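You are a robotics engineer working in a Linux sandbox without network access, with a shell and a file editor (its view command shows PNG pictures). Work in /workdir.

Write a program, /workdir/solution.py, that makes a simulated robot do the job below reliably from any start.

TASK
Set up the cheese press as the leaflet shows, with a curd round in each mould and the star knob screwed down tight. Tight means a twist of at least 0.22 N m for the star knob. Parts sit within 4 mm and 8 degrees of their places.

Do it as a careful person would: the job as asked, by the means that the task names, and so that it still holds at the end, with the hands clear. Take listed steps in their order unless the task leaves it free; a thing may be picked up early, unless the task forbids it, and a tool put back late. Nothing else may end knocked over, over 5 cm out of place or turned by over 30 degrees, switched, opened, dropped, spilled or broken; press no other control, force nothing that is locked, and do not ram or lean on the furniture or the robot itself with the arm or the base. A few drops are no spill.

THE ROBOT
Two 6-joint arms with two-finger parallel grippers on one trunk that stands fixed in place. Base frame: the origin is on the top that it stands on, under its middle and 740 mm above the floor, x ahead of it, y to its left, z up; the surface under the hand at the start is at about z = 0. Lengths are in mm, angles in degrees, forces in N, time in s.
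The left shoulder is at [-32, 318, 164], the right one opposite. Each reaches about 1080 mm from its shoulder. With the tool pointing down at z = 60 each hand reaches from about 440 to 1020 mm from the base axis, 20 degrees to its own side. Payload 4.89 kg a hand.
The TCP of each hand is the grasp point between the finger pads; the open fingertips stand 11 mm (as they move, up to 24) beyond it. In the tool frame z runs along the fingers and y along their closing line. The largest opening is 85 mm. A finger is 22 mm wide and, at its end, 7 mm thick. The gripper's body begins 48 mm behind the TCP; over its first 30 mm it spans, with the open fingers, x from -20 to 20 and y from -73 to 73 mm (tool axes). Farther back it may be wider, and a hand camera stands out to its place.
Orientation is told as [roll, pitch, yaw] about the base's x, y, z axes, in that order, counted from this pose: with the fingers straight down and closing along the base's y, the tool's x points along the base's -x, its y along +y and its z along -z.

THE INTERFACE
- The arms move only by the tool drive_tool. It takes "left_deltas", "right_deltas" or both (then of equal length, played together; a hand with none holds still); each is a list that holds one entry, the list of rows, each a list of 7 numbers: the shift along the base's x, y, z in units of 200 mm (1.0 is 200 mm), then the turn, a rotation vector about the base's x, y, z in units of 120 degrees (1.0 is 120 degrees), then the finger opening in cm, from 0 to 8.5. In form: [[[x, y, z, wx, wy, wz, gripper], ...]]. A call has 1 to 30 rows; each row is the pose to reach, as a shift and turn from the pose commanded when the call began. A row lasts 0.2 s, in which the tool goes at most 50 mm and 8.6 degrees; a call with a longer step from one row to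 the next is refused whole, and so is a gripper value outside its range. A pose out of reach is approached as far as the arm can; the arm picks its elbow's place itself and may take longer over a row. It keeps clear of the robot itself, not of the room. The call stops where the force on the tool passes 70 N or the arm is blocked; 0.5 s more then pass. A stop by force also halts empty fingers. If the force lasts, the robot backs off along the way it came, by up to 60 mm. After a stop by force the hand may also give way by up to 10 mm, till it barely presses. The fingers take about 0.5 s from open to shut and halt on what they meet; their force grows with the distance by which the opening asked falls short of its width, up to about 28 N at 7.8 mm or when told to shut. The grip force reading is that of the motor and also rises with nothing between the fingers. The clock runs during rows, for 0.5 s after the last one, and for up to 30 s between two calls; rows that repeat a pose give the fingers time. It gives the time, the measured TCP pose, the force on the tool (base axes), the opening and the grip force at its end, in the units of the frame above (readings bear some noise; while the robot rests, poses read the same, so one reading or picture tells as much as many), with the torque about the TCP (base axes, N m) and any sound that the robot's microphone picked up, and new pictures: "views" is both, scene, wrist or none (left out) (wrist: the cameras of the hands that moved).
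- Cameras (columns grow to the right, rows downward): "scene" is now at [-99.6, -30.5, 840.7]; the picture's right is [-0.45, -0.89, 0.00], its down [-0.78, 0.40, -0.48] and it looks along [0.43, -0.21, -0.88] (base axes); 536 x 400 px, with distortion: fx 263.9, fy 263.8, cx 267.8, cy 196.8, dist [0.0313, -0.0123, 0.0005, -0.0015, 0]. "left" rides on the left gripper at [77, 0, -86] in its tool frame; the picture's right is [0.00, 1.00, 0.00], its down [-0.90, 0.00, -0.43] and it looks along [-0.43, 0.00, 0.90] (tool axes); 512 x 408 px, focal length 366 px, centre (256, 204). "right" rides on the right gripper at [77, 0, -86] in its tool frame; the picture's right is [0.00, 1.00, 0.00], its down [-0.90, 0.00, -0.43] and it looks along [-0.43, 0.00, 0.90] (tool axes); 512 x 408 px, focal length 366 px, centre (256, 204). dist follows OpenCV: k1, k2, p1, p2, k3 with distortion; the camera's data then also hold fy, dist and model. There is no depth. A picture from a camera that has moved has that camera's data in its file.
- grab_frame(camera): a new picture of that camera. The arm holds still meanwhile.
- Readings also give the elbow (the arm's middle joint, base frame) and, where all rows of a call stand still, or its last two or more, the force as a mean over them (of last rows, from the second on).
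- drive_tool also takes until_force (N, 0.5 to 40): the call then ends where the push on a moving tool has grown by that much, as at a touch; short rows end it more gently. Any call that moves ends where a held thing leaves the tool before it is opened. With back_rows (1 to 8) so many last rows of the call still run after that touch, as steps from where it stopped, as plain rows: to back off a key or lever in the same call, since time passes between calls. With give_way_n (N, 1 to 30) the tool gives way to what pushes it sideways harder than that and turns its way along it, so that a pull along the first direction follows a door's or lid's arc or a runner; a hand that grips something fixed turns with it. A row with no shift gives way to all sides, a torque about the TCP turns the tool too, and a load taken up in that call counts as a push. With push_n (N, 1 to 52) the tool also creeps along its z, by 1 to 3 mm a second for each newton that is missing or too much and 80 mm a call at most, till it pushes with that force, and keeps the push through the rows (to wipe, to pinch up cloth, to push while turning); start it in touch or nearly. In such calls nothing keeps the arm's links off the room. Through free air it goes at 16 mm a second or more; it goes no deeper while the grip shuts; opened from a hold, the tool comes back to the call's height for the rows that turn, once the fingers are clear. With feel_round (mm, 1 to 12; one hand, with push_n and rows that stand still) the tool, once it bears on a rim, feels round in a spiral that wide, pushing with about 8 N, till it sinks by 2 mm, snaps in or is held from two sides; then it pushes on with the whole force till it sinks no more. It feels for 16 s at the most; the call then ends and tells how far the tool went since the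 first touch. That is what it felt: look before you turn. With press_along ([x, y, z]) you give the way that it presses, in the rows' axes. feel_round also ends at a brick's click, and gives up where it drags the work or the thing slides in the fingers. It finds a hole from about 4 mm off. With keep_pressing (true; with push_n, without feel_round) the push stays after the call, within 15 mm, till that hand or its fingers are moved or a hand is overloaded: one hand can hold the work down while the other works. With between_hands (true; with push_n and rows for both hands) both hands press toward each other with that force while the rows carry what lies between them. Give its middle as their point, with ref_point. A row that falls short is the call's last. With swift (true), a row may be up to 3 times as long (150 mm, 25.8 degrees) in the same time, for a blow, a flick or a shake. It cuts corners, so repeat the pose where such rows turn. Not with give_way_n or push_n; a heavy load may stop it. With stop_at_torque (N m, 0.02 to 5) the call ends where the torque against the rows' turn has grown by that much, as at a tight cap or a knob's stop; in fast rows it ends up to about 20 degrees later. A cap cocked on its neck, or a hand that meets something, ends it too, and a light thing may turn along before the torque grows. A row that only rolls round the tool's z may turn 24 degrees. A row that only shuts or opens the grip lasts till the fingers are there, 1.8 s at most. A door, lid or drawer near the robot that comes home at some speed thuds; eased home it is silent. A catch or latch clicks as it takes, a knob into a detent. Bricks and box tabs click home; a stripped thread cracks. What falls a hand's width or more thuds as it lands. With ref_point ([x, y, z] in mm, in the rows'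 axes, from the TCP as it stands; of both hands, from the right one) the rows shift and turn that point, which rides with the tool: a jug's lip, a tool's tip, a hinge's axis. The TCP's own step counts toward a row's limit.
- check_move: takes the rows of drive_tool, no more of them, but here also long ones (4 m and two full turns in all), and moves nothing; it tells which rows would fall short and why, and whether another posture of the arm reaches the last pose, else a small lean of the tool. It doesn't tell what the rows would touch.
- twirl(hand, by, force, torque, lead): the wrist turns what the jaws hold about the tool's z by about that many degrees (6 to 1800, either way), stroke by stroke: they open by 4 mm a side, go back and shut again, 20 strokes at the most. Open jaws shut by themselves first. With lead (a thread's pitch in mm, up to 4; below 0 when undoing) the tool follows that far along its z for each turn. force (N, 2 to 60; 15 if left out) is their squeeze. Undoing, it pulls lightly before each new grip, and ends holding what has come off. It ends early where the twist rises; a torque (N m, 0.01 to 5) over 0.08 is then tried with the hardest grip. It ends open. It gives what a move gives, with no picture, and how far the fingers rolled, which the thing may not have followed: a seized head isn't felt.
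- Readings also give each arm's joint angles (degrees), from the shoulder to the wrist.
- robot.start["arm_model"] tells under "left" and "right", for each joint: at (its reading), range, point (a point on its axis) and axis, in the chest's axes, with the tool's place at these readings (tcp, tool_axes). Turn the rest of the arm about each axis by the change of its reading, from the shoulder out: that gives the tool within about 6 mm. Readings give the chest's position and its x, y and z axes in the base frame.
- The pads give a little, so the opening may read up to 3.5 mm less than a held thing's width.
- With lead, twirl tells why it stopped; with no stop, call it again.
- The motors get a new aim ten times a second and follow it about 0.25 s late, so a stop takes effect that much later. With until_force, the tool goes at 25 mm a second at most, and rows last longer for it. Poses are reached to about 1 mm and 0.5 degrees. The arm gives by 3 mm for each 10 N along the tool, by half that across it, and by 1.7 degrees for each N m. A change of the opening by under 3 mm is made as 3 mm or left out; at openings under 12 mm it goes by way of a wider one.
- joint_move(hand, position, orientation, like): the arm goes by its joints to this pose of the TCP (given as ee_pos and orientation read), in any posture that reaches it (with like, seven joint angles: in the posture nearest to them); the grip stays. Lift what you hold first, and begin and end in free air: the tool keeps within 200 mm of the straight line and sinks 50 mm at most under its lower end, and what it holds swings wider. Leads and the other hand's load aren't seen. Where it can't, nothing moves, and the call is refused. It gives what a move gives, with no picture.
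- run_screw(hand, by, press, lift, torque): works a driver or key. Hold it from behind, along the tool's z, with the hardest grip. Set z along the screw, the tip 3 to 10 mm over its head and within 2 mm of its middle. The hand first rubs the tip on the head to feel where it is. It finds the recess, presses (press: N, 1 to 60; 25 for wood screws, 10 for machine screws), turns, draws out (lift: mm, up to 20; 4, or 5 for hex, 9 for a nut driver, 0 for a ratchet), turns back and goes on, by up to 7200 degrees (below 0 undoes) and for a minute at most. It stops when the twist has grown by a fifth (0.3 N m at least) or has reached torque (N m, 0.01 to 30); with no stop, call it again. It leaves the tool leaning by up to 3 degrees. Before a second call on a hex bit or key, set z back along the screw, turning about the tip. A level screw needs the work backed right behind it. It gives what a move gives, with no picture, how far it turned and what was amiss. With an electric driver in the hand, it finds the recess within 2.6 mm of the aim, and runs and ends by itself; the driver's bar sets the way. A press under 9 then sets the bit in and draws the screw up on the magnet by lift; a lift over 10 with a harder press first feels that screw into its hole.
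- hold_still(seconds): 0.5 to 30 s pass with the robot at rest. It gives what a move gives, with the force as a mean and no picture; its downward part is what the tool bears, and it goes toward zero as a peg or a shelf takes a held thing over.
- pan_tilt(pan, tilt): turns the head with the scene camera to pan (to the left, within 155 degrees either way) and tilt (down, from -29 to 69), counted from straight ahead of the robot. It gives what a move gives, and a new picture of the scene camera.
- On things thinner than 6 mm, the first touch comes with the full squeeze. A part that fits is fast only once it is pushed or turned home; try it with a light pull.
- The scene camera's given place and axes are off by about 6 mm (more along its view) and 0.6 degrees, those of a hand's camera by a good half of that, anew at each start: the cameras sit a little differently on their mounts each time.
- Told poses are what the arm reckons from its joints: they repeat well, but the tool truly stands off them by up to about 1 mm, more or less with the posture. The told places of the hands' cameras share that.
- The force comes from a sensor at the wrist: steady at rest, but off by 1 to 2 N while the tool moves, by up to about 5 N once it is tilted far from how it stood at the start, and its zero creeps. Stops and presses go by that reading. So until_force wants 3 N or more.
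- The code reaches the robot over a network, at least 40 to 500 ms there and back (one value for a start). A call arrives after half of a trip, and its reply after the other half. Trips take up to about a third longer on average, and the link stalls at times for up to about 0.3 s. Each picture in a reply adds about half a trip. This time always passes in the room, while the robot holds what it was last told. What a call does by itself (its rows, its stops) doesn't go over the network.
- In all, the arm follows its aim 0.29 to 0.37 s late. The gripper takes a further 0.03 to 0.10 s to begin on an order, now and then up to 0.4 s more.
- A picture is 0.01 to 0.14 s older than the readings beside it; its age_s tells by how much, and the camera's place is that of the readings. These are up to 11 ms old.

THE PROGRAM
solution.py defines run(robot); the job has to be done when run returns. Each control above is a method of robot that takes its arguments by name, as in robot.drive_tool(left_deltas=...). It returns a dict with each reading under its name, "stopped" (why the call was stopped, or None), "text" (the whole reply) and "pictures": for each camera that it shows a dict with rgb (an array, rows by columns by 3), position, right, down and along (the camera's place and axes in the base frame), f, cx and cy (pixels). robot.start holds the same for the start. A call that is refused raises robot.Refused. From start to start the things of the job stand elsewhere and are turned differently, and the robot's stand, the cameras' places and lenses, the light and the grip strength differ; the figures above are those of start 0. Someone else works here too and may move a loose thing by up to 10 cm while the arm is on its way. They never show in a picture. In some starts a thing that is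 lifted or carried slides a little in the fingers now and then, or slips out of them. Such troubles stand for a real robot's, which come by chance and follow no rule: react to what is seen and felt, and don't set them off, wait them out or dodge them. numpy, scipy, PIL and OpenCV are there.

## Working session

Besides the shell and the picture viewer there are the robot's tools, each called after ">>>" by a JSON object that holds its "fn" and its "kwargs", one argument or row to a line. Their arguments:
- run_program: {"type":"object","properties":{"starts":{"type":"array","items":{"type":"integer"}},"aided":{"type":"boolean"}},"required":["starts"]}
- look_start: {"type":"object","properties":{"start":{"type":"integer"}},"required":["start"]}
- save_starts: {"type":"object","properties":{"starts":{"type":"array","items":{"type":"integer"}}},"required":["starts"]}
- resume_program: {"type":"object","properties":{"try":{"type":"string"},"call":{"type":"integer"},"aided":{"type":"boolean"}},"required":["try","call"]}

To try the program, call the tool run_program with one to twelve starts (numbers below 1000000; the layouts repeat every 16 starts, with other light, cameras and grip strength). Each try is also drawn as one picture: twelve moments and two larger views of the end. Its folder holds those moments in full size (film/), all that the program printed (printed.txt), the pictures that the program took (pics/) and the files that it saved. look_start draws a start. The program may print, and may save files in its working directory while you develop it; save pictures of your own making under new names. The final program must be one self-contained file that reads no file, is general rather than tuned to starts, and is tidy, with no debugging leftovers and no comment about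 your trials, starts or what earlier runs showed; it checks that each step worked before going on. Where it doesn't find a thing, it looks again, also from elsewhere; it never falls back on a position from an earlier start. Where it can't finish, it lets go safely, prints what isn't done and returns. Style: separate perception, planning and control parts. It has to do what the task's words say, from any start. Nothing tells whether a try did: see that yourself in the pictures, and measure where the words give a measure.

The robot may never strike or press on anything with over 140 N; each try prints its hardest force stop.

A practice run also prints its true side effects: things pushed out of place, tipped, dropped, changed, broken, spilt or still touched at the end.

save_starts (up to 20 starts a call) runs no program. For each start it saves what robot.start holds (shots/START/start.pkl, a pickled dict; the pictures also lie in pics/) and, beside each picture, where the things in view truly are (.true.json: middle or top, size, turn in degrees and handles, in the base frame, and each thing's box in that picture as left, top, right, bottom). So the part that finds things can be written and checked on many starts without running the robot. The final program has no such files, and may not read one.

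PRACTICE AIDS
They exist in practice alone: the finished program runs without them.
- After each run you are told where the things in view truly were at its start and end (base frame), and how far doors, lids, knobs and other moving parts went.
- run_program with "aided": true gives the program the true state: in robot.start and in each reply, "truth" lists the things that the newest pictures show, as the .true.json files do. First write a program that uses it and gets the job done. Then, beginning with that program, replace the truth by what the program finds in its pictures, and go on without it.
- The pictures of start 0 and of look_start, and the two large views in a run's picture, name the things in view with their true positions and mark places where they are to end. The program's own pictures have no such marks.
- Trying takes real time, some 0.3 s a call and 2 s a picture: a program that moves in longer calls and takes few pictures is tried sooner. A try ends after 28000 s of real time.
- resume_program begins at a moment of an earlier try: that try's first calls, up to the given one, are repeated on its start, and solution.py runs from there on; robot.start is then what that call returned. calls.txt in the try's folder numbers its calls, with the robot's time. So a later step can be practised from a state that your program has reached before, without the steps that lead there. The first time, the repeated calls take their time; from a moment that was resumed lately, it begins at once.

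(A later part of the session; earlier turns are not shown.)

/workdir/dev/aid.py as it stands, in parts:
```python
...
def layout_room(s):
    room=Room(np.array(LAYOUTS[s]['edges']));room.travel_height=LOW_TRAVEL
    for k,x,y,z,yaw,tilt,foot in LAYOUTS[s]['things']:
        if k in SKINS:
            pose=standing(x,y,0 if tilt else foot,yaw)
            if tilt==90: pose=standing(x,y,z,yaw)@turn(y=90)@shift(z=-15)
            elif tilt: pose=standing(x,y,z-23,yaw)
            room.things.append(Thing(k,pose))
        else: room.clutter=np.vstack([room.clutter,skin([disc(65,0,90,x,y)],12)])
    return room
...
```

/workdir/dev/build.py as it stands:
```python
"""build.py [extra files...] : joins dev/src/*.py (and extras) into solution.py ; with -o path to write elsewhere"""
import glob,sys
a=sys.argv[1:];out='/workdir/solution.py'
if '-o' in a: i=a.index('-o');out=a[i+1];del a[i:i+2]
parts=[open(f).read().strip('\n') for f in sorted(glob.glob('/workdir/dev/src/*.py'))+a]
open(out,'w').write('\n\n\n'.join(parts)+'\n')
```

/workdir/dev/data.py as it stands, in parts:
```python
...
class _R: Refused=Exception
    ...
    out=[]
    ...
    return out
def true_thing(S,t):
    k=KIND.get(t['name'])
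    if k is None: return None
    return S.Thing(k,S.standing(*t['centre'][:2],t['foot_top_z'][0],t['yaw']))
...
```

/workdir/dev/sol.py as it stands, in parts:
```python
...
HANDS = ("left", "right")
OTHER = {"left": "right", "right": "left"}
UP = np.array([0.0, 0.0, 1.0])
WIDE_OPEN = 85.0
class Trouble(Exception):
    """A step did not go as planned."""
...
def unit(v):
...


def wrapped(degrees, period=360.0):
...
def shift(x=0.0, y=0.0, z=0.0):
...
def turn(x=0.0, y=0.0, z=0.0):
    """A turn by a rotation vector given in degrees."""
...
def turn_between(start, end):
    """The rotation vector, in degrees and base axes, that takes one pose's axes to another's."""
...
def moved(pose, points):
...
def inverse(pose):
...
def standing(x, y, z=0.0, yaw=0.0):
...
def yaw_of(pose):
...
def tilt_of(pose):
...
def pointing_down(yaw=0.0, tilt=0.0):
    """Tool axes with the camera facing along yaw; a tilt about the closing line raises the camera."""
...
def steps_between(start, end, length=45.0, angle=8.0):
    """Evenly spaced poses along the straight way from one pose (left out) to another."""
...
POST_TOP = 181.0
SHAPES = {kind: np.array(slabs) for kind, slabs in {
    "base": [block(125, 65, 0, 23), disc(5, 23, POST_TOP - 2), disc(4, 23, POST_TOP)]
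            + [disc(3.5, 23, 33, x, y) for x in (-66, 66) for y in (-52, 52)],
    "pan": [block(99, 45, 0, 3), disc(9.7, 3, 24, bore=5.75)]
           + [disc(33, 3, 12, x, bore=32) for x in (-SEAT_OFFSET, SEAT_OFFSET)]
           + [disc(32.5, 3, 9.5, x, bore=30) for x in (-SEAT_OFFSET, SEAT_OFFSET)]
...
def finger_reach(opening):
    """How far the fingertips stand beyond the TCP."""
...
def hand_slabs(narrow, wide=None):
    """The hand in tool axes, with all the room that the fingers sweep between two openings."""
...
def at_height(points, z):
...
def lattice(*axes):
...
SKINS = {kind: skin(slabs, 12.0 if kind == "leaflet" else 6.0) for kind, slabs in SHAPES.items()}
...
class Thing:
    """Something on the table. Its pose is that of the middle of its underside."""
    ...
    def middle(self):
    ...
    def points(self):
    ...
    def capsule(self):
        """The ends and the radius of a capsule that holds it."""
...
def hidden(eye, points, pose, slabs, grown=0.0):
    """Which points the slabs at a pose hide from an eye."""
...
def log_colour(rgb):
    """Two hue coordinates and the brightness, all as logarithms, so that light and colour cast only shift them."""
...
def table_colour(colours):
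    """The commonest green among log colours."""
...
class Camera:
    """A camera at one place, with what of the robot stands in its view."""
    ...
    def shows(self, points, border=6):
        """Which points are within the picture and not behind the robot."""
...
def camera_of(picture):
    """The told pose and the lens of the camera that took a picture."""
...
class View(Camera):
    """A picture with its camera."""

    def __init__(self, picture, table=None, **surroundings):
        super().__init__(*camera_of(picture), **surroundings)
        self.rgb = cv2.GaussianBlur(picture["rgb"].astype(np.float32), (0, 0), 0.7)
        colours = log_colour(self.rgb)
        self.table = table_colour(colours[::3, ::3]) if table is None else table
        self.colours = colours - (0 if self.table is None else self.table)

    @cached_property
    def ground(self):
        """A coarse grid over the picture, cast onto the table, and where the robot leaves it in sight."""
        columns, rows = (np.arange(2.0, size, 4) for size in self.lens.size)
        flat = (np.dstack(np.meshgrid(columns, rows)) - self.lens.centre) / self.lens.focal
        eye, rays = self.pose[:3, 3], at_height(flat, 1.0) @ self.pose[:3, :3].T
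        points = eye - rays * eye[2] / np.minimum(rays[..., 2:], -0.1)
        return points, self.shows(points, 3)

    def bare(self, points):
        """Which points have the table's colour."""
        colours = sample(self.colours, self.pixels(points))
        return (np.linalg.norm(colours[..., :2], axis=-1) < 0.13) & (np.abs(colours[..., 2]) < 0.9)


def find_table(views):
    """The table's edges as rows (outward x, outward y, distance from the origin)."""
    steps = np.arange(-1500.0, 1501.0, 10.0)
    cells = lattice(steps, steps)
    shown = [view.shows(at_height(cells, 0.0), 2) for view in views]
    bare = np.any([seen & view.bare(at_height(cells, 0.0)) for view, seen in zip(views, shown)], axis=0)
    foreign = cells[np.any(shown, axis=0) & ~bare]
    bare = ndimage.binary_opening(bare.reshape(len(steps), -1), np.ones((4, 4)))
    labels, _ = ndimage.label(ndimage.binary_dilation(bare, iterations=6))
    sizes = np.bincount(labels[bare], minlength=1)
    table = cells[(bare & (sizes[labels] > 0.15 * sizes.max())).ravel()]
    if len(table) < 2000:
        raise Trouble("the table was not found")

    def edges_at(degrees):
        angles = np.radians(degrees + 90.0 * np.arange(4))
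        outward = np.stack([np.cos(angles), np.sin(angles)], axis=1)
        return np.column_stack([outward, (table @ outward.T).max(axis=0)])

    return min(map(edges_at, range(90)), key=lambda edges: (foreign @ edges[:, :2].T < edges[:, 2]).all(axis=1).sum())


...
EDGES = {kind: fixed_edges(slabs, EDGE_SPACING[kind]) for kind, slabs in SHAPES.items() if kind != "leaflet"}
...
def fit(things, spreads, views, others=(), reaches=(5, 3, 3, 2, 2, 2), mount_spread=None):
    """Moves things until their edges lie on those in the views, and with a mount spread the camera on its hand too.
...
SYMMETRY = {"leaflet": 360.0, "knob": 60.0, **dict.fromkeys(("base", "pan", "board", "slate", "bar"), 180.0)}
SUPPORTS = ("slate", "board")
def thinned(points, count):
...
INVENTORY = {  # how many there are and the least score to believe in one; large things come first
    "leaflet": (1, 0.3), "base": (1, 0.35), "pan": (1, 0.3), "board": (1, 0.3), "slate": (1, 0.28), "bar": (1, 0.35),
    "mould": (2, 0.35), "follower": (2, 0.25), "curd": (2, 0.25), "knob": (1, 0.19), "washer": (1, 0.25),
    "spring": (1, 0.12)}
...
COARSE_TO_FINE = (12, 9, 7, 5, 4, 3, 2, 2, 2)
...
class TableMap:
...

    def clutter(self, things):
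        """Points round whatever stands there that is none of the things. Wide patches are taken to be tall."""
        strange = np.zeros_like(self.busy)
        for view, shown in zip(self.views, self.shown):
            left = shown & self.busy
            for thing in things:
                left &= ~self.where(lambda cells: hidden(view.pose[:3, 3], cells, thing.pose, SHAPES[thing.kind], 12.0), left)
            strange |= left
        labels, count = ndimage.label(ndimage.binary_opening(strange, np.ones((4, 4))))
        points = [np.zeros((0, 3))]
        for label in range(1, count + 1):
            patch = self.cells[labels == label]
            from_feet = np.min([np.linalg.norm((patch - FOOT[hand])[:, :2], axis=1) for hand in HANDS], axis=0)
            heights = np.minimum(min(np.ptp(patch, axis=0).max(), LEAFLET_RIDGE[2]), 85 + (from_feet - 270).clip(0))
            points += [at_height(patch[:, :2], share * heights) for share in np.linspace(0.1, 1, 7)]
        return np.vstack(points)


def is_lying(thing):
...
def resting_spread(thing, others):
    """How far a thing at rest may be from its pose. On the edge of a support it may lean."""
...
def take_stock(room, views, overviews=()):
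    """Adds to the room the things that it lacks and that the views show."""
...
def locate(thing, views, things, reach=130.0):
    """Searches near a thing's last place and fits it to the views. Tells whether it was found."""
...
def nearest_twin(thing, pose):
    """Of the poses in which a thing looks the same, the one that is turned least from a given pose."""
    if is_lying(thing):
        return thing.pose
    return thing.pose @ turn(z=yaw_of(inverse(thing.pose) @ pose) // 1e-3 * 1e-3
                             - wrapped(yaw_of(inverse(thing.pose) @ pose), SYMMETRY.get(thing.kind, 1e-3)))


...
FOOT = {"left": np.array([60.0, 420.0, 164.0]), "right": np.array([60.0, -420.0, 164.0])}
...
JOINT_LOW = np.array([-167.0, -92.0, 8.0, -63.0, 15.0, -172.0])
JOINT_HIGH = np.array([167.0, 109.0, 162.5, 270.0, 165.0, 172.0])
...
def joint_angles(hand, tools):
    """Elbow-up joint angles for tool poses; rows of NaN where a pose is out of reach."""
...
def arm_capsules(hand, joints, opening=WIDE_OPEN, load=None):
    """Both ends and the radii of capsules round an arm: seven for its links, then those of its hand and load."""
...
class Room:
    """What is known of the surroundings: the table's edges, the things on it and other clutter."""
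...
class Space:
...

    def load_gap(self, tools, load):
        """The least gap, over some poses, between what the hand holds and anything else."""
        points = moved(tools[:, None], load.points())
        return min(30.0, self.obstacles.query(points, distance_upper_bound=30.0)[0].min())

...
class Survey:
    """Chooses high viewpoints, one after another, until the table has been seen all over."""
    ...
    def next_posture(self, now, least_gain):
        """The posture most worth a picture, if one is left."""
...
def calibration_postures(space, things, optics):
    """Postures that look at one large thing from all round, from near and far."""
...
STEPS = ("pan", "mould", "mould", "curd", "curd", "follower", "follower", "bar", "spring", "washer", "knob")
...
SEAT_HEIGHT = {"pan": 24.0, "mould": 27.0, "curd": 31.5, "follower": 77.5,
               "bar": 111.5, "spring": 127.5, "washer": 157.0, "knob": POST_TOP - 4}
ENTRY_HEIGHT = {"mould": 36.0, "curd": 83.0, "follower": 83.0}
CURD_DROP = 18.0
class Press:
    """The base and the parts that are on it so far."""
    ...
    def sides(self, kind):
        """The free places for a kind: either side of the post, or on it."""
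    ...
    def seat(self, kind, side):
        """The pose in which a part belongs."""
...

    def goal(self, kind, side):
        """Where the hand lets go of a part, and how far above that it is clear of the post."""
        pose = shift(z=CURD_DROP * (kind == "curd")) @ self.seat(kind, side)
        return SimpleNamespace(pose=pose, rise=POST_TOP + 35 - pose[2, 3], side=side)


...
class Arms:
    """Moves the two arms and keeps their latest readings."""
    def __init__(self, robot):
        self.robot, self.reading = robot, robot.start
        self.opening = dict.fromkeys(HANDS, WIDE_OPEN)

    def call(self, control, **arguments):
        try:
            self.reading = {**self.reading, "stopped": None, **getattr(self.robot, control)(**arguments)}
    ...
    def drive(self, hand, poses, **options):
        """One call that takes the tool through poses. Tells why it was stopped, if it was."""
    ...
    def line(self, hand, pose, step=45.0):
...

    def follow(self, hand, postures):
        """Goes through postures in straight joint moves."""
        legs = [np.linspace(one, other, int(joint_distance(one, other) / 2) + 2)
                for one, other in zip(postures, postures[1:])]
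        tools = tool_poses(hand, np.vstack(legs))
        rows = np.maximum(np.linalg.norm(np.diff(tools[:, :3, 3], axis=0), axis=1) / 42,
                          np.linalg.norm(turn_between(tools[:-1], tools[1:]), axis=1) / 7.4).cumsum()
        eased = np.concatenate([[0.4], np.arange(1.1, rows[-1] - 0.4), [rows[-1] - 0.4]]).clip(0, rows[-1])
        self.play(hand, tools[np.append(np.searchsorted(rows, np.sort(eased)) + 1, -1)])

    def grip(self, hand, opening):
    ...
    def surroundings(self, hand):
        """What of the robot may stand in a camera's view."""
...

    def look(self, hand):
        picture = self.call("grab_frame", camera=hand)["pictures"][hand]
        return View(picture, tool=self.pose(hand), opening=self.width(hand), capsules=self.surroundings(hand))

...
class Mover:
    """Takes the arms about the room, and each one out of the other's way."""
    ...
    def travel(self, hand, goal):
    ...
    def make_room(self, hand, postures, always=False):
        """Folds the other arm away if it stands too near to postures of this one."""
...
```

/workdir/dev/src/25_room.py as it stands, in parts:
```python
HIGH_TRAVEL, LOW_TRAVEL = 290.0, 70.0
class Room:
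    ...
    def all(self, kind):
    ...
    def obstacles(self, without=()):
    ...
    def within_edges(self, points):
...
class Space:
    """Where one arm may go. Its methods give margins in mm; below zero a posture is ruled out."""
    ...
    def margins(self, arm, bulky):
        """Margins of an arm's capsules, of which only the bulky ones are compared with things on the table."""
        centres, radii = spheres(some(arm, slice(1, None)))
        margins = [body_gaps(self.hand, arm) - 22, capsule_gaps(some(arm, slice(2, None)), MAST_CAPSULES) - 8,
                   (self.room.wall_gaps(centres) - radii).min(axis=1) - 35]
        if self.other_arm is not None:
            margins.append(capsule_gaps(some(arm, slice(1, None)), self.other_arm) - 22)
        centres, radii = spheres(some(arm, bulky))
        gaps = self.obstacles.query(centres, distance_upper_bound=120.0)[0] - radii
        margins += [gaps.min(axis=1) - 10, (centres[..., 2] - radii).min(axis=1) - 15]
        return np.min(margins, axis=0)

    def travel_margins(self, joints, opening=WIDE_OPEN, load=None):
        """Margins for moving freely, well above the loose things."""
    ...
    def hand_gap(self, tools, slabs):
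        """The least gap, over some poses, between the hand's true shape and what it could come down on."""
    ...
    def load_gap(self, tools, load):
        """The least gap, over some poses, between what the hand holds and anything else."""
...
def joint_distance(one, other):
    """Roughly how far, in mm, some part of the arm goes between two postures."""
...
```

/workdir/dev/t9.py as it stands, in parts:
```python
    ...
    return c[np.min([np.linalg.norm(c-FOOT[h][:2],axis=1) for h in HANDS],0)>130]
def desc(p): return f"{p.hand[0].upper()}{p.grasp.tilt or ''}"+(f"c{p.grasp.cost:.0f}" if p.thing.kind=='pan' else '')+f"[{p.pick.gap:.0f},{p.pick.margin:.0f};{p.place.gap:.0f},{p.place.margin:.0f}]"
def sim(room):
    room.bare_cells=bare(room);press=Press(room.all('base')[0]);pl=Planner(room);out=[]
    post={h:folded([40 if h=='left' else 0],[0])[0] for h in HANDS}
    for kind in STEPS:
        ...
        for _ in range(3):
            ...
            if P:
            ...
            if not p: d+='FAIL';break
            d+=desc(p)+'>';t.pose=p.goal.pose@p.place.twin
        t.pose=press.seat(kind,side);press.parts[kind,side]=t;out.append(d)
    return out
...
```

```bash
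cd /workdir/dev && sed -i 's/pose=standing(x,y,z,yaw)@turn(y=90)@shift(z=-15)/pose=standing(x,y,9.7,yaw+90)@turn(y=90)@shift(z=-14.5)/' aid.py && cat > src/30_grasp.py <<'E'
# =============================================================================
# PLANNING: grasps, and the ways to and from them
# =============================================================================

def grip_rule(width, pinch, lowest, approaches, hold, release, most_tilt, sites=((0, 0, 0, 0),)):
    """How a kind is held: its width at the pinch's height, how low the pads go and the openings to use.

    Sites are the x, y and yaw of the hand on the thing, each with a cost.
    """
    return SimpleNamespace(**locals())


PAN_SITES = ([(-32, y, 0, 0) for y in (-44.85, 44.85)] + [(32, y, 0, 8) for y in (-44.85, 44.85)]
             + [(x, 0, 90, 25) for x in (-99.8, 99.8)])
BAR_SITES = [(0, 0, 0, 0), (-30, 0, 0, 14), (-64, 0, 0, 24), (64, 0, 0, 28)]
GRIPS = {"pan": grip_rule(2.3, 15, 5.5, (8,), 0, 8, 15, PAN_SITES),
         "mould": grip_rule(58, 46, 32, (76, 66), 50, 67, 45),
         "curd": grip_rule(48, 42, 35, (68, 57), 44, 57, 15),
         "follower": grip_rule(24, 28, 14, (42, 32), 14, 36, 45),
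         "bar": grip_rule(34, 12, 6, (48, 41), 24, 44, 45, BAR_SITES),
         "spring": grip_rule(19, 21, 8, (34, 26), 11, 29, 45),
         "washer": grip_rule(28, 8, 1.8, (42, 35), 18, 36, 15),
         "knob": grip_rule(45, 16, 4, (62, 54), 35, 56, 30)}
PAD_HALF_WIDTH = 11.0
WAY_SHARES = np.array([0.0, 0.07, 0.17, 0.32, 0.52, 0.75, 1.0])
GOOD_MERIT = 52.0


def grasps(kind, lying=False):
    """Tool poses in a thing's frame with their tilts and costs, the cheapest first."""
    rule, result = GRIPS[kind], []
    for tilt in (45, -45, 90) if lying else range(-rule.most_tilt, rule.most_tilt + 1, 15):
        sine, cosine = abs(np.sin(np.radians(tilt))), np.cos(np.radians(tilt))
        if lying:
            pinch, depth = SHAPES[kind][:, 6].max() / 2, min(10, (rule.width / 2 - 1.2 - PAD_HALF_WIDTH * cosine) / sine)
        else:
            pinch, depth = rule.pinch, (rule.pinch - rule.lowest - PAD_HALF_WIDTH * sine) / cosine
        for x, y, yaw, cost in rule.sites:
            pose = standing(x, y, pinch, yaw) @ pointing_down(0, tilt) @ shift(z=depth - finger_reach(rule.width))
            result.append(SimpleNamespace(pose=pose, tilt=tilt, cost=cost + 0.6 * abs(tilt)))
    return sorted(result, key=lambda grasp: grasp.cost)


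def yaws(step):
    return np.array([turn(z=yaw) for yaw in np.arange(0, 360, step)])


def twins(thing):
    """Turns of a thing's frame that leave it looking the same."""
    turns = yaws(SYMMETRY.get(thing.kind, 15))
    if is_lying(thing) and thing.kind in ("spring", "curd"):
        return np.vstack([turns, shift(z=SHAPES[thing.kind][:, 6].max()) @ turn(x=180) @ turns])
    return turns


def exits(end, load, clear_of=None):
    """Straight moves, with their costs, from a grasp into free air. They lie in the plane between the fingers.

    Off a thing that reaches up to a given height, the move is upright.
    """
    *ends, radius = load.capsule()
    rise = max((clear_of or LOW_TRAVEL) + 12 + radius - moved(end, np.array(ends))[:, 2].min(), LOW_TRAVEL + 32 - end[2, 3])
    if clear_of:
        return [(rise * UP, 0.0)]
    closing = end[:3, 1]
    up = unit(UP - closing * closing[2])
    ahead = np.cross(closing, up)
    lean = np.round(np.degrees(np.arctan2(-end[:3, 2] @ ahead, -end[:3, 2] @ up)))
    angles = {0.0, lean, *np.clip([lean - 35, lean + 35], -50, 50)}
    return [(rise / up[2] * (up + np.tan(np.radians(angle)) * ahead), 0.25 * abs(angle)) for angle in angles]


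class Planner:
    """Finds which hand can take a thing where, and how."""

    def __init__(self, room):
        self.room = room
        self.failed = {hand: np.zeros((0, 6)) for hand in HANDS}

    def best_way(self, space, poses, load, openings, near, clear_of=None):
        """The best straight way between free air and the grasp of a load in one of some poses, or None."""
        ends = poses @ inverse(load.pose)
        level = (np.abs(ends[:, 2, 1]) < 0.25) & (ends[:, 2, 2] < -0.65)
        ways = [SimpleNamespace(end=end, out=out, cost=cost) for end in ends[level] for out, cost in exits(end, load, clear_of)]
        if not ways:
            return None
        tools = np.array([[shift(*(share * way.out)) @ way.end for share in WAY_SHARES] for way in ways])
        joints = joint_angles(space.hand, tools).reshape(len(ways), -1, 6)
        usable = ((joints > JOINT_LOW + 3) & (joints < JOINT_HIGH - 3)).all(axis=(1, 2))
        rows = np.flatnonzero(usable & (joint_distance(joints[:, :1], self.failed[space.hand]) > 60).all(axis=1))
        if not len(rows):
            return None
        margins = space.margins(arm_capsules(space.hand, joints[rows].reshape(-1, 6)), slice(1, 7)).reshape(len(rows), -1)
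        margins = np.minimum(margins.min(axis=1), 30 + 2 * space.travel_margins(joints[rows, -1], openings[0], load).clip(None, 0))
        hopes = margins / 2 + 24 - joint_distance(joints[rows, -1], near) / 150 - [ways[row].cost for row in rows]
        best = None
        for hope, row in sorted(zip(hopes[margins > 0], rows[margins > 0]), reverse=True):
            for opening, cost in zip(openings, (0, 10)):
                if best and hope - cost <= best.merit:
                    break
                gap = space.hand_gap(tools[row], hand_slabs(GRIPS[load.kind].width, opening))
                if gap > 1.5 and not clear_of:
                    gap = min(gap, 2 * space.load_gap(tools[row, 1:], load))
                merit = hope - cost - 2 * max(0.0, 12 - gap)
                if gap > 1.5 and (best is None or merit > best.merit):
                    best = SimpleNamespace(**vars(ways[row]), joints=joints[row], opening=opening, merit=merit, gap=gap)
        return best

    def pick(self, space, thing, grasp, near):
        load = Thing(thing.kind, inverse(grasp.pose))
        return self.best_way(space, thing.pose @ twins(thing), load, GRIPS[thing.kind].approaches, near)

    def place(self, space, load, goal, near):
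        return self.best_way(space, goal.poses, load, [GRIPS[load.kind].release], near, goal.clear_of)

    def direct(self, thing, goal, postures, instead_of=None):
        """The best plan to take a thing straight to a goal, or None."""
        spaces, best = [Space(self.room, hand, [instead_of or thing]) for hand in HANDS], None
        for grasp in () if is_lying(thing) else grasps(thing.kind):
            if best and best.merit > GOOD_MERIT - grasp.cost + 8 * (grasp.cost == best.grasp.cost):
                break
            for space in spaces if thing.kind != "knob" or not grasp.tilt else ():
                pick = self.pick(space, thing, grasp, postures[space.hand])
                place = pick and self.place(space, Thing(thing.kind, inverse(grasp.pose)), goal, pick.joints[-1])
                if place and (best is None or pick.merit + place.merit - grasp.cost > best.merit):
                    best = SimpleNamespace(thing=thing, hand=space.hand, grasp=grasp, pick=pick, place=place, goal=goal,
                                           merit=pick.merit + place.merit - grasp.cost)
        return best

    def rests(self, kind, hands, attitude, without=()):
        """Goals on the bare table with room for a thing in some attitude, the handiest for some hands first."""
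        spots, size = at_height(self.room.bare_cells, 0.0), SKINS[kind][:, 0].max()
        room = cKDTree(self.room.obstacles(without).data[:, :2]).query(spots[:, :2])[0]
        room = np.minimum(room, self.room.within_edges(spots).min(axis=1) - 30) - size
        reaches = np.array([np.linalg.norm((spots - FOOT[hand])[:, :2], axis=1) for hand in hands])
        costs = (np.abs(reaches - 560) - 180).clip(0).sum(axis=0) + 3 * (70 - room).clip(0)
        costs += 0.15 * np.linalg.norm(spots - self.room.all("base")[0].pose[:3, 3], axis=1)
        order = np.argsort(costs)
        return [SimpleNamespace(poses=shift(*spot) @ yaws(15) @ attitude, clear_of=None, side=None)
                for spot in spots[order][room[order] > 15][:12]]

    def staged(self, thing, goal, postures):
        """A plan to set a thing down where it is easier to take, or None."""
        spaces = {hand: Space(self.room, hand, [thing]) for hand in HANDS}
        plain = Thing(thing.kind, inverse(grasps(thing.kind)[0].pose))
        takers = [hand for hand in HANDS if self.place(spaces[hand], plain, goal, postures[hand])]
        picks = [(pick.merit - grasp.cost, hand, grasp, pick) for grasp in grasps(thing.kind, is_lying(thing)) for hand in HANDS
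                 for pick in [self.pick(spaces[hand], thing, grasp, postures[hand])] if pick]
        for merit, hand, grasp, pick in sorted(picks, key=lambda entry: -entry[0])[:4]:
            load, stays_lying = Thing(thing.kind, inverse(grasp.pose)), grasp.tilt == 90
            attitude = shift(*-thing.middle[:2], -thing.points()[:, 2].min()) @ pick.end @ load.pose if stays_lying else np.eye(4)
            for rest in self.rests(thing.kind, {hand, hand if hand in takers else OTHER[hand]}, attitude, [thing]):
                place = self.place(spaces[hand], load, rest, pick.joints[-1])
                if place and (stays_lying or self.direct(Thing(thing.kind, place.end @ load.pose), goal, postures, thing)):
                    return SimpleNamespace(thing=thing, hand=hand, grasp=grasp, pick=pick, place=place, goal=rest, merit=merit)
        return None
E
python3 - <<'E'
p='src/32_press.py';s=open(p).read()
a=s.index('    def goal(')
s=s[:a]+'''    def goal(self, kind, side):
        """The poses in which the hand may let go of a part."""
        pose = shift(z=CURD_DROP * (kind == "curd")) @ self.seat(kind, side)
        return SimpleNamespace(poses=pose @ yaws(180 if kind in ("pan", "bar") else 15), clear_of=POST_TOP, side=side)
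'''
open(p,'w').write(s)
p='src/25_room.py';s=open(p).read()
s=s.replace("        return np.min(margins, axis=0)\n\n    def travel","        return np.min(margins, axis=0).clip(None, 30)\n\n    def travel");open(p,'w').write(s)
s=open('t9.py').read()
s=s.replace('''f"[{p.pick.gap:.0f},{p.pick.margin:.0f};{p.place.gap:.0f},{p.place.margin:.0f}]"''','''f"[{p.pick.gap:.0f}{'s' if p.pick.opening!=GRIPS[p.thing.kind].approaches[0] else ''};{p.place.gap:.0f};{p.merit:.0f}]"''').replace("p.thing.kind=='pan'","p.thing.kind in('pan','bar')").replace("t.pose=p.goal.pose@p.place.twin","t.pose=p.place.end@inverse(p.grasp.pose)")
open('t9.py','w').write(s)
E
export OMP_NUM_THREADS=1 OPENBLAS_NUM_THREADS=1
python3 build.py -o sol.py && (python3 t9.py 0 1 2 3 4 5 6 7 & python3 t9.py 8 9 10 11 12 13 14 15; wait)
```

```text
8 7s pan:Lc0[12;7;61] mou:L[30;9;65] mou:R[30;9;57] cur:L[22;20;72] cur:L[12;20;69] fol:L[30;20;71] fol:L-15[10;21;56] bar:Lc0[30;7;62] spr:L[18;5;57] was:R[30;9;65] kno:L[27;18;67]
0 7s pan:Lc0[30;7;52] mou:L[20;9;66] mou:L[30;9;63] cur:R[30;20;69] cur:R[12;20;66] fol:L[30;15;72] fol:R[30;20;69] bar:Lc0[30;7;60] spr:L[22;5;57] was:R[13;9;49] kno:R15[2;30;8]>L[30;18;72]
9 5s pan:Lc0[30;7;60] mou:L[30;9;66] mou:L[30;9;62] cur:R[30;20;71] cur:L-15[8;12;44] fol:L[30;15;73] fol:R[30;20;72] bar:Lc0[30;7;60] spr:R[30;5;53] was:L[30;9;67] kno:R[14;18;71]
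1 7s pan:Lc0[30;7;61] mou:L[30;9;66] mou:L[30;9;63] cur:R[7;20;51] cur:R[6;20;45] fol:R[30;20;71] fol:R[30;15;68] bar:Lc0[24;7;60] spr:L[30;5;57] was:L[30;9;65] kno:R[30;19;58]
10 7s pan:Rc0[30;7;55] mou:R[30;9;66] mou:L[30;9;65] cur:R[30;20;71] cur:L[9;20;62] fol:R[13;15;72] fol:R[30;20;63] bar:Lc0[18;7;63] spr:L30[12;5;33] was:R[21;9;65] kno:L[23;19;63]
2 6s pan:Lc0[30;7;61] mou:L[30;9;66] mou:L[30;9;64] cur:R[30;20;70] cur:R-15[30;12;49] fol:R[30;20;72] fol:R[30;15;69] bar:Lc0[30;7;59] spr:R[12;5;57] was:R[13;9;50] kno:R[13;19;61]
11 5s pan:Rc0[30;7;55] mou:L[30;9;66] mou:L[30;9;64] cur:L[30;20;57] cur:L[30;12;51] fol:L[30;20;70] fol:L[30;15;60] bar:Lc0[30;7;62] spr:L[17;5;58] was:L[8;9;57] kno:R[23;18;67]
3 7s pan:Lc0[10;7;48] mou:L[30;9;67] mou:L[30;9;65] cur:R[30;20;71] cur:R[30;20;65] fol:R[30;20;71] fol:R[30;15;67] bar:L-15c33[28;12;27] spr:R-45[3;23;-14]>L[30;5;58] was:R[13;9;66] kno:R[30;18;69]
12 4s pan:Lc0[30;7;48] mou:L[30;9;66] mou:L[30;9;61] cur:R[12;20;72] cur:R[12;20;70] fol:R[13;20;73] fol:L[30;15;70] bar:Lc0[22;7;62] spr:L[19;5;58] was:L[30;9;54] kno:R[30;18;69]
4 5s pan:Lc0[30;7;58] mou:L[30;9;66] mou:L[30;9;63] cur:R[30;20;71] cur:R[12;20;58] fol:R[30;20;70] fol:R[30;15;68] bar:Rc0[7;7;51] spr:L[30;5;57] was:R[18;9;66] kno:R[6;19;59]
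13 5s pan:Lc0[30;7;61] mou:L[30;9;66] mou:L[28;9;63] cur:R[12;20;69] cur:R[8;20;58] fol:R[30;20;72] fol:R[30;15;70] bar:Lc0[30;7;60] spr:R[30;5;44] was:L-15[30;9;47] kno:R[9;19;65]
5 7s pan:Lc0[30;7;59] mou:L[30;9;67] mou:R-15[18;17;49] cur:L[27;20;69] cur:R[30;20;68] fol:R[30;20;70] fol:R[30;20;70] bar:Lc0[30;7;59] spr:L[24;5;59] was:L[13;9;67] kno:R[8;19;64]
14 7s pan:Lc0[30;7;59] mou:L[30;9;64] mou:R[30;9;59] cur:R[30;20;63] cur:L-15[7;12;39] fol:R[30;15;72] fol:R[30;20;71] bar:Lc0[30;7;62] spr:R-45[6;30;-3]>L[30;5;58] was:L[13;9;63] kno:R[30;19;68]
6 6s pan:Lc0[26;7;43] mou:L[30;9;66] mou:L[25;9;62] cur:R[30;20;65] cur:R[7;20;60] fol:R[30;20;69] fol:L[30;15;58] bar:Lc0[30;7;61] spr:R[30;5;53] was:R[17;9;65] kno:R[16;18;72]
15 5s pan:Lc0[30;7;61] mou:L[30;9;67] mou:L[30;9;64] cur:R[30;20;71] cur:R[30;20;69] fol:L[30;15;72] fol:R[30;20;69] bar:Lc0[13;7;62] spr:R[14;5;58] was:R-15[30;9;53] kno:R[27;19;69]
7 6s pan:Lc0[30;7;49] mou:L[30;9;66] mou:L[30;9;63] cur:R[30;20;70] cur:L[30;20;64] fol:R[30;20;72] fol:R[30;15;71] bar:Lc0[4s;7;36] spr:R[30;5;54] was:L[30;9;67] kno:R[30;18;66]
```

```bash
cd /workdir/dev && python3 - <<'E'
p='src/10_view.py';s=open(p).read()
a=s.index('    def __init__(self, picture, table=None');b=s.index('    @cached_property')
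s=s[:a]+'''    def __init__(self, rgb, colours, pose, lens, **surroundings):
        super().__init__(pose, lens, **surroundings)
        self.rgb, self.colours = rgb, colours

'''+s[b:]
s=s.replace('''    """A picture with its camera."""''','''    """A picture, also as log colours counted from the table's, with its camera."""''')
s=s.replace('''def find_table(views):''','''class Optics:
    """What is known of one camera: its lens, its place on the hand and how the table looks to it."""

    def __init__(self, picture, tool):
        pose, self.lens = camera_of(picture)
        self.camera_in_tool, self.mount, self.tables = inverse(tool) @ pose, np.eye(4), []

    def view(self, picture, **surroundings):
        rgb = cv2.GaussianBlur(picture["rgb"].astype(np.float32), (0, 0), 0.7)
        colours = log_colour(rgb)
        self.tables += [table for table in [table_colour(colours[::3, ::3])] if table is not None]
        view = View(rgb, colours - np.median(self.tables or [np.float32(0)], axis=0), *camera_of(picture), **surroundings)
        view.mount = self.mount
        return view


def find_table(views):''')
open(p,'w').write(s)

p='src/40_control.py';s=open(p).read()
s=s.replace('''        self.opening = dict.fromkeys(HANDS, WIDE_OPEN)
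''','''        self.opening = dict.fromkeys(HANDS, WIDE_OPEN)
        self.optics = {camera: Optics(picture, self.pose(camera) if camera in HANDS else np.eye(4))
                       for camera, picture in robot.start["pictures"].items()}
''')
a=s.index('    def look(self')
s=s[:a]+'''    def view(self, camera):
        """The view in the latest reply."""
        hand = {"tool": self.pose(camera), "opening": self.width(camera)} if camera in HANDS else {}
        return self.optics[camera].view(self.reading["pictures"][camera], capsules=self.surroundings(camera), **hand)

    def look(self, hand):
        self.call("grab_frame", camera=hand)
        return self.view(hand)

    def look_round(self, pan, tilt):
        self.call("pan_tilt", pan=pan, tilt=tilt)
        return self.view("scene")
'''
s=s.replace('''    def follow(self''','''    def feel(self, hand, pose, force, step=5.0):
        """Goes slowly towards a pose until the hand is pushed with a force. Tells how far off it then is."""
        poses = steps_between(self.pose(hand), pose, step)
        for first in range(0, len(poses), 30):
            if self.drive(hand, poses[first:first + 30], until_force=force):
                break
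        return np.linalg.norm((self.pose(hand) - pose)[:3, 3])

    def follow(self''')
open(p,'w').write(s)
p='src/16_stock.py';s=open(p).read()
a=s.index('    return thing.pose @ turn(z=yaw_of(inverse')
s=s[:a]+'''    yaw = yaw_of(inverse(thing.pose) @ pose)
    return thing.pose @ turn(z=yaw - (wrapped(yaw, SYMMETRY[thing.kind]) if thing.kind in SYMMETRY else 0))
'''
s=s.replace('''    def clutter(self''','''    def open_cells(self):
        """A coarse choice of the cells that lie well within bare stretches."""
        return self.cells[::3, ::3][ndimage.binary_erosion(self.bare, iterations=4)[::3, ::3]][:, :2]

    def clutter(self''')
open(p,'w').write(s)
s=open('data.py').read()
a=s.index('def load');b=s.index('def true_thing')
s=s[:a]+'''def load(S,path,keep=None):
    out=[];O={}
    for l in pickle.load(open(path,'rb')):
        for cam,p in l['picture'].items():
            if l['tag']=='scene' and cam!='scene': continue
            if keep and not keep(l): continue
            p=dict(p);p['rgb']=cv2.imdecode(p['rgb'],1)
            r=_R();r.start=dict(l['reading'],pictures={cam:p});a=S.Arms(r);a.optics[cam]=O.setdefault(cam,a.optics[cam])
            v=a.view(cam)
            if l.get('mount') is not None: v.mount=l['mount']
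            v.cam=cam;v.tag=l['tag'];v.truth=l['reading'].get('truth',[]);v.raw=p['rgb'];v.reading=l['reading'];v.extra=l.get('extra');v.log=l;out.append(v)
    return out
'''+s[b:]
open('data.py','w').write(s)
E
cat > src/50_scout.py <<'E'
class Scout:
    """Looks the table over with the cameras and fills the room with what it finds."""

    def __init__(self, arms, mover, overviews):
        self.arms, self.mover, self.room, self.overviews = arms, mover, mover.room, overviews

    def tour(self, survey, least_gain):
        """Pictures from high up, by one hand after the other."""
        views = {hand: [] for hand in HANDS}
        for hand in HANDS:
            middle = joint_angles(hand, np.array([shift(350, y, 340) @ pointing_down() for y in (-200, 0, 200)]))
            self.mover.make_room(hand, middle[np.isfinite(middle).all(axis=1)], always=True)
            survey.prepare(hand, self.arms.joints(OTHER[hand]))
            while (posture := survey.next_posture(self.arms.joints(hand), least_gain)) is not None:
                if self.mover.try_travel(hand, posture):
                    views[hand].append(self.arms.look(hand))
                    survey.note(views[hand][-1])
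        return views

    def lacking(self):
        return [kind for kind, (count, _) in INVENTORY.items()
                if kind not in SUPPORTS and len(self.room.all(kind)) < count]

    def survey(self, overviews):
        """Looks, and looks again from elsewhere, until nothing is lacking. Then maps the rest of the table."""
        survey, views = Survey(self.room, self.arms.optics), {hand: [] for hand in HANDS}
        for view in overviews:
            survey.note(view, worth=0.0)
        for least_gain in (7.0, 1.2, 0.4):
            for hand, more in self.tour(survey, least_gain).items():
                views[hand] += more
            table = take_stock(self.room, views["left"] + views["right"], overviews)
            for hand in HANDS:
                self.arms.optics[hand].mount = calibrate(views[hand], self.room.things) if views[hand] else self.arms.optics[hand].mount
            if not self.lacking():
                break
            survey.need = np.maximum(survey.need, 0.03)
        self.room.clutter, self.room.bare_cells = table.clutter(self.room.things), table.open_cells()
        if self.room.all("leaflet"):
            self.room.travel_height = LOW_TRAVEL

    def calibrate(self, hand):
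        """Finds exactly where a hand's camera sits, from views all round a large thing."""
        postures = calibration_postures(Space(self.room, hand), self.room.things, self.arms.optics[hand])
        if len(postures) < 3:
            raise Trouble(f"the {hand} camera has nothing near enough to be checked against")
        self.mover.make_room(hand, postures)
        if self.arms.joints(hand)[5] > 0:
            postures = postures[::-1]
        views = [self.arms.look(hand) for posture in postures if self.mover.try_travel(hand, posture)]
        self.arms.optics[hand].mount = calibrate(views, self.room.things)
E
cat > src/55_handle.py <<'E'
class Handler:
    """Takes things, carries them and sets them down or into the press."""

    def __init__(self, arms, mover, planner):
        self.arms, self.mover, self.room, self.planner = arms, mover, mover.room, planner

    def held(self, hand):
        load = self.mover.load[hand]
        return Thing(load.kind, self.arms.pose(hand) @ load.pose)

    def take(self, plan):
        """Picks a thing up. Tells if it did, rather than finding that the plan no longer fits."""
        arms, hand, thing, rule = self.arms, plan.hand, plan.thing, GRIPS[plan.thing.kind]
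        self.mover.make_room(hand, np.vstack([plan.pick.joints, plan.place.joints]))
        arms.opening[hand] = plan.pick.opening
        self.mover.travel(hand, plan.pick.joints[-1])
        grasp, planned, views = inverse(thing.pose) @ plan.pick.end, thing.points(), [arms.look(hand)]
        if not locate(thing, views, self.room.things):
            self.room.things.remove(thing)
            raise Trouble(f"the {thing.kind} is not where it was seen")
        change = np.linalg.norm(thing.points() - planned, axis=1).max()
        note("hover", thing.kind, round(change, 1), thing.pose[:3, 3], round(tilt_of(thing.pose), 1))
        if change > np.clip(plan.pick.gap - 1.5, 2.0, 6.0):
            return False
        hover = shift(*plan.pick.out) @ thing.pose @ grasp
        arms.line(hand, hover)
        short = arms.feel(hand, thing.pose @ grasp, 5.0)
        if short > 2.0:
            arms.line(hand, hover, 20.0)
            raise Trouble(f"the hand stopped {short:.0f} mm before the {thing.kind}")
        views.append(arms.look(hand))
        before = thing.pose
        if not is_lying(thing):
            share = fit([thing], [resting_spread(thing, self.room.things)], views[1:], self.room.things, (8, 6, 4, 3, 3, 3))[0]
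            note("down", round(share, 2), (inverse(arms.pose(hand)) @ thing.pose)[:3, 3] - (inverse(arms.pose(hand)) @ before)[:3, 3])
            if share < 0.35 or np.linalg.norm((thing.pose - before)[:3, 3]) > 3:
                arms.line(hand, hover, 20.0)
                return False
            thing.pose = before
        load = Thing(thing.kind, inverse(arms.pose(hand)) @ thing.pose @ grasp @ inverse(plan.grasp.pose))
        load.pose = shift(y=(inverse(plan.grasp.pose) - load.pose)[1, 3]) @ load.pose
        arms.grip(hand, rule.hold)
        if not self.holds(hand, thing.kind):
            width = arms.width(hand)
            arms.grip(hand, plan.pick.opening)
            arms.line(hand, hover, 20.0)
            raise Trouble(f"the fingers closed to {width:.0f} mm on the {thing.kind}")
        self.room.things.remove(thing)
        self.mover.load[hand] = load
        arms.line(hand, hover, 15.0)
        self.check_load(hand, arms.look(hand))
        return True

    def holds(self, hand, kind):
        return -4.5 < self.arms.width(hand) - GRIPS[kind].width < 3.0

    def check_load(self, hand, view):
        """Measures how the load sits in the fingers."""
        thing, load = self.held(hand), self.mover.load[hand]
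        spread = np.array([2.0, 0.5, 0.8, 2.0, 2.5, 2.0 * (thing.kind in SYMMETRY) + 0.01])
        share = fit([thing], [spread], [view], (), COARSE_TO_FINE)[0]
        pose = inverse(view.tool) @ thing.pose
        note("held", round(share, 2), (pose - load.pose)[:3, 3], turn_between(load.pose, pose), self.arms.width(hand))
        if share < 0.3 or not self.holds(hand, thing.kind):
            raise Trouble(f"the {thing.kind} has slipped")
        load.pose = pose

    def let_go(self, hand, out):
        thing = self.held(hand)
        self.arms.grip(hand, GRIPS[thing.kind].release)
        self.mover.load[hand] = None
        self.room.things.append(thing)
        self.arms.line(hand, shift(*out) @ self.arms.pose(hand), 20.0)
        return thing

    def set_down(self, plan):
        arms, hand = self.arms, plan.hand
        self.mover.travel(hand, plan.place.joints[-1])
        self.check_load(hand, arms.look(hand))
        end = plan.place.end @ inverse(plan.grasp.pose) @ inverse(self.mover.load[hand].pose)
        arms.line(hand, shift(*plan.place.out) @ end)
        arms.feel(hand, shift(*10 * unit(plan.place.out)) @ end, 4.0)
        arms.feel(hand, shift(z=-1.0) @ end, 3.0, 2.0)
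        self.let_go(hand, plan.place.out)

    def measure_guides(self, hand, guides, views):
        others = self.room.things + [self.held(hand)]
        before = [guide.pose for guide in guides]
        spreads = [np.array([3.0, 3.0, 0.5, 0.05, 0.05, 2.0 * (guide.kind in SYMMETRY) + 0.01]) for guide in guides]
        shares = fit(guides, spreads, views, others, COARSE_TO_FINE[2:])
        note("guides", np.round(shares, 2), [(guide.pose - pose)[:3, 3] for guide, pose in zip(guides, before)])
        return min(shares) > 0.35

    def insert(self, plan, press):
        """Lowers the load onto its seat, lets go and checks it there."""
        arms, hand, kind, side = self.arms, plan.hand, plan.thing.kind, plan.goal.side
        load, guides = self.mover.load[hand], press.guides(kind, side)
        twin = turn(z=np.round(yaw_of(inverse(press.seat(kind, side)) @ plan.place.end @ inverse(plan.grasp.pose)) / 15) * 15)

        def above(height):
            return shift(z=height) @ press.seat(kind, side) @ twin @ inverse(load.pose)

        hover = shift(*plan.place.out) @ plan.place.end
        self.mover.travel(hand, viewing_posture(self.mover.space(hand), hover, load, guides, arms.optics[hand]))
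        view = arms.look(hand)
        self.check_load(hand, view)
        if not self.measure_guides(hand, guides, [view]):
            raise Trouble(f"the place for the {kind} is not as it was")
        seat = press.seat(kind, side)[2, 3]
        entry, depth = ENTRY_HEIGHT.get(kind, POST_TOP) - SEAT_HEIGHT[kind], CURD_DROP * (kind == "curd")
        arms.line(hand, above(depth + plan.place.out[2]))
        arms.feel(hand, above(entry + 10), 5.0)
        view = arms.look(hand)
        self.check_load(hand, view)
        probe = [Thing(guide.kind, guide.pose) for guide in guides]
        for guide in guides:
            self.room.things.remove(guide)
        self.measure_guides(hand, probe, [view])
        self.room.things += guides
        arms.line(hand, above(entry + 4))
        arms.feel(hand, above(max(entry - 8, depth)), 4.0, 1.5)
        note("entry", self.held(hand).pose[2, 3] - seat, entry)
        if self.held(hand).pose[2, 3] - seat > max(entry - 6, depth + 2) and kind != "knob":
            raise Trouble(f"the {kind} does not go in")
        if entry - 8 > depth + 10:
            arms.feel(hand, above(depth + 8), 8.0)
        if kind != "curd":
            arms.feel(hand, above(depth - 6), 4.0, 1.5)
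        note("seated", self.held(hand).pose[2, 3] - seat)
        if kind == "knob":
            return self.tighten(hand, press)
        part = self.let_go(hand, plan.place.out)
        part.pose = press.seat(kind, side) @ twin
        before = part.pose
        share = fit([part], [np.array([2.0, 2.0, 3.0, 2.0, 2.0, 2.0 * (kind in SYMMETRY) + 0.01])], [arms.look(hand)],
                    self.room.things, COARSE_TO_FINE[2:])[0]
        note("placed", round(share, 2), (part.pose - before)[:3, 3], turn_between(before, part.pose))
        part.pose = standing(*part.pose[:2, 3], before[2, 3], yaw_of(part.pose))
        press.parts[kind, side] = part

    def tighten(self, hand, press):
        for _ in range(6):
            reply = self.arms.call("twirl", hand=hand, by=1800, force=25, torque=0.3, lead=1.5)
            self.arms.look(hand)
            if reply["stopped"]:
                break
        self.arms.opening[hand] = 60.0
        press.parts["knob", 0] = self.let_go(hand, 60 * UP)
        self.arms.look(hand)
E
cat >> src/27_survey.py <<'E'


def viewing_posture(space, hover, load, guides, optics):
    """A posture near a pose from which the tops of some things show past the load."""
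    tops = np.vstack([thinned(moved(guide.pose, points[points[:, 2] > points[:, 2].max() - 13]), 20)
                      for guide in guides for points in [EDGES[guide.kind][0]]])
    offsets = lattice([0.0, -35.0, -70.0], [0.0, -30.0, 30.0, -60.0, 60.0])
    ahead = unit(hover[:3, 0] * (1, 1, 0))
    tools = np.array([shift(*(x * ahead + y * np.cross(UP, ahead))) @ hover for x, y in offsets])
    joints, merits = joint_angles(space.hand, tools), -np.linalg.norm(offsets, axis=1) / 400
    for index, tool in enumerate(tools):
        camera = Camera(tool @ optics.camera_in_tool, optics.lens, tool, GRIPS[load.kind].width)
        merits[index] += np.mean(camera.shows(tops, 30) & ~hidden(camera.pose[:3, 3], tops, tool @ load.pose, SHAPES[load.kind], 8.0))
    margins = space.travel_margins(joints, GRIPS[load.kind].width, load)
    return joints[np.argmax(merits - 10 * (margins < min(0, margins[0])))]
E
cat > src/60_job.py <<'E'
class Job:
    """Sets up the press, step by step."""

    def __init__(self, robot):
        self.arms = Arms(robot)

    def prepare(self):
        overviews = [self.arms.view("scene")]
        for hand in HANDS:
            pose = self.arms.pose(hand)
            self.arms.line(hand, shift(z=max(0.0, 340 - pose[2, 3])) @ pose)
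        overviews += [self.arms.look_round(pan, 55) for pan in (-60, 55)]
        self.room = Room(find_table(overviews))
        self.mover, self.planner = Mover(self.arms, self.room), Planner(self.room)
        self.scout, self.handler = Scout(self.arms, self.mover, overviews), Handler(self.arms, self.mover, self.planner)
        self.scout.survey(overviews)
        if not self.room.all("base"):
            raise Trouble("the press base was not found")
        for hand in HANDS[::-1]:
            self.scout.calibrate(hand)
        self.press = Press(self.room.all("base")[0])

    def plan(self, kind):
        loose = [thing for thing in self.room.all(kind) if thing not in self.press.parts.values()]
        if not loose:
            raise Trouble(f"the {kind} was not found")
        postures = {hand: self.arms.joints(hand) for hand in HANDS}
        tasks = [(thing, self.press.goal(kind, side)) for thing in loose for side in self.press.sides(kind)]
        for way in (self.planner.direct, self.planner.staged):
            plans = [plan for thing, goal in tasks if (plan := way(thing, goal, postures))]
            if plans:
                return max(plans, key=lambda plan: plan.merit)
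        raise Trouble(f"no hand can take the {kind}")

    def step(self, kind):
        for _ in range(6):
            plan = self.plan(kind)
            note("plan", kind, plan.hand, plan.grasp.tilt, plan.goal.side, round(plan.pick.gap), round(plan.merit))
            if self.handler.take(plan):
                if plan.goal.side is not None:
                    return self.handler.insert(plan, self.press)
                self.handler.set_down(plan)
        raise Trouble(f"the {kind} could not be fitted")

    def do(self):
        self.prepare()
        for kind in STEPS:
            self.step(kind)


def run(robot):
    try:
        Job(robot).do()
    except Trouble as trouble:
        print(f"Not done: {trouble}.")
E
cat >> src/45_moves.py <<'E'

    def try_travel(self, hand, goal):
        try:
            self.travel(hand, goal)
        except Trouble as trouble:
            print(f"A viewpoint was left out: {trouble}.")
            return False
        return True
E
cat > log.py <<'E'
import pickle,time,traceback,sys
np.set_printoptions(precision=1,suppress=True,linewidth=220)
LOG=[];STATE={}
def note(*a):
    with open('notes.txt','a') as f: print(STATE.get('t'),*[round(float(x),2) if isinstance(x,(float,np.floating)) else x for x in a],file=f)
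_call=Arms.call
def _logged_call(self,control,**arguments):
    STATE['n']=STATE.get('n',0)+1
    o=_call(self,control,**arguments);STATE['t']=f"{STATE['n']}@{o['time_s']:.0f}"
    fr=[f.name for f in traceback.extract_stack()[:-1]]
    if control in('grab_frame','pan_tilt'):
        cam=arguments.get('camera','scene');job=STATE.get('job');room=getattr(job,'room',None);mover=getattr(job,'mover',None)
        tag=[f for f in fr if f not in('look','look_round','<listcomp>')][-1]
        LOG.append(dict(tag=tag,n=STATE['n'],mount=self.optics[cam].mount,reading={k:o[k] for k in o if k not in('pictures','text','arm_model')},
            picture={cam:dict(o['pictures'][cam],rgb=cv2.imencode('.png',o['pictures'][cam]['rgb'])[1])},
            things=[(t.kind,t.pose.copy()) for t in room.things] if room else [],load={h:(l.kind,l.pose.copy()) for h,l in mover.load.items() if l} if mover else {}))
    elif control!='drive_tool': note('   ',control,{k:v for k,v in arguments.items()},o['text'].replace('\n',' | ')[:900])
    else:
        h='left' if 'left_deltas' in arguments else 'right';opt={k:v for k,v in arguments.items() if 'deltas' not in k}
        if opt or o['stopped'] or 'grip' in fr[-3:] or o.get('sound'):
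            note('      ',fr[-2],opt,'z',o[h+'_ee_pos'][2],'F',o[h+'_wrist_force'],'T',o[h+'_wrist_torque'],'w',o[h+'_grip_width'],o[h+'_grasp_force'],o['stopped'] or '',o.get('sound') or '')
        extra=[l for l in o['text'].split('\n') if l and not l.startswith(('time_s','left_','right_','chest','head','truth'))]
        if extra and not o['stopped']: note('      text:',extra)
    return o
Arms.call=_logged_call
_init=Job.__init__
def _job_init(self,robot): STATE['job']=self;_init(self,robot)
Job.__init__=_job_init
_print=print
def print(*a,**k):
    if 'file' not in k: note('PRINT',*a)
    _print(*a,**k)
_run=run
def run(robot):
    try: _run(robot)
    except Exception: note(traceback.format_exc());raise
    finally: pickle.dump(LOG,open('log.pkl','wb'))
E
python3 build.py log.py && python3 build.py -o sol.py log.py && python3 -c "import sol" && python3 -m pyflakes sol.py 2>&1 | head
```

```text
python3.13: No module named pyflakes
```

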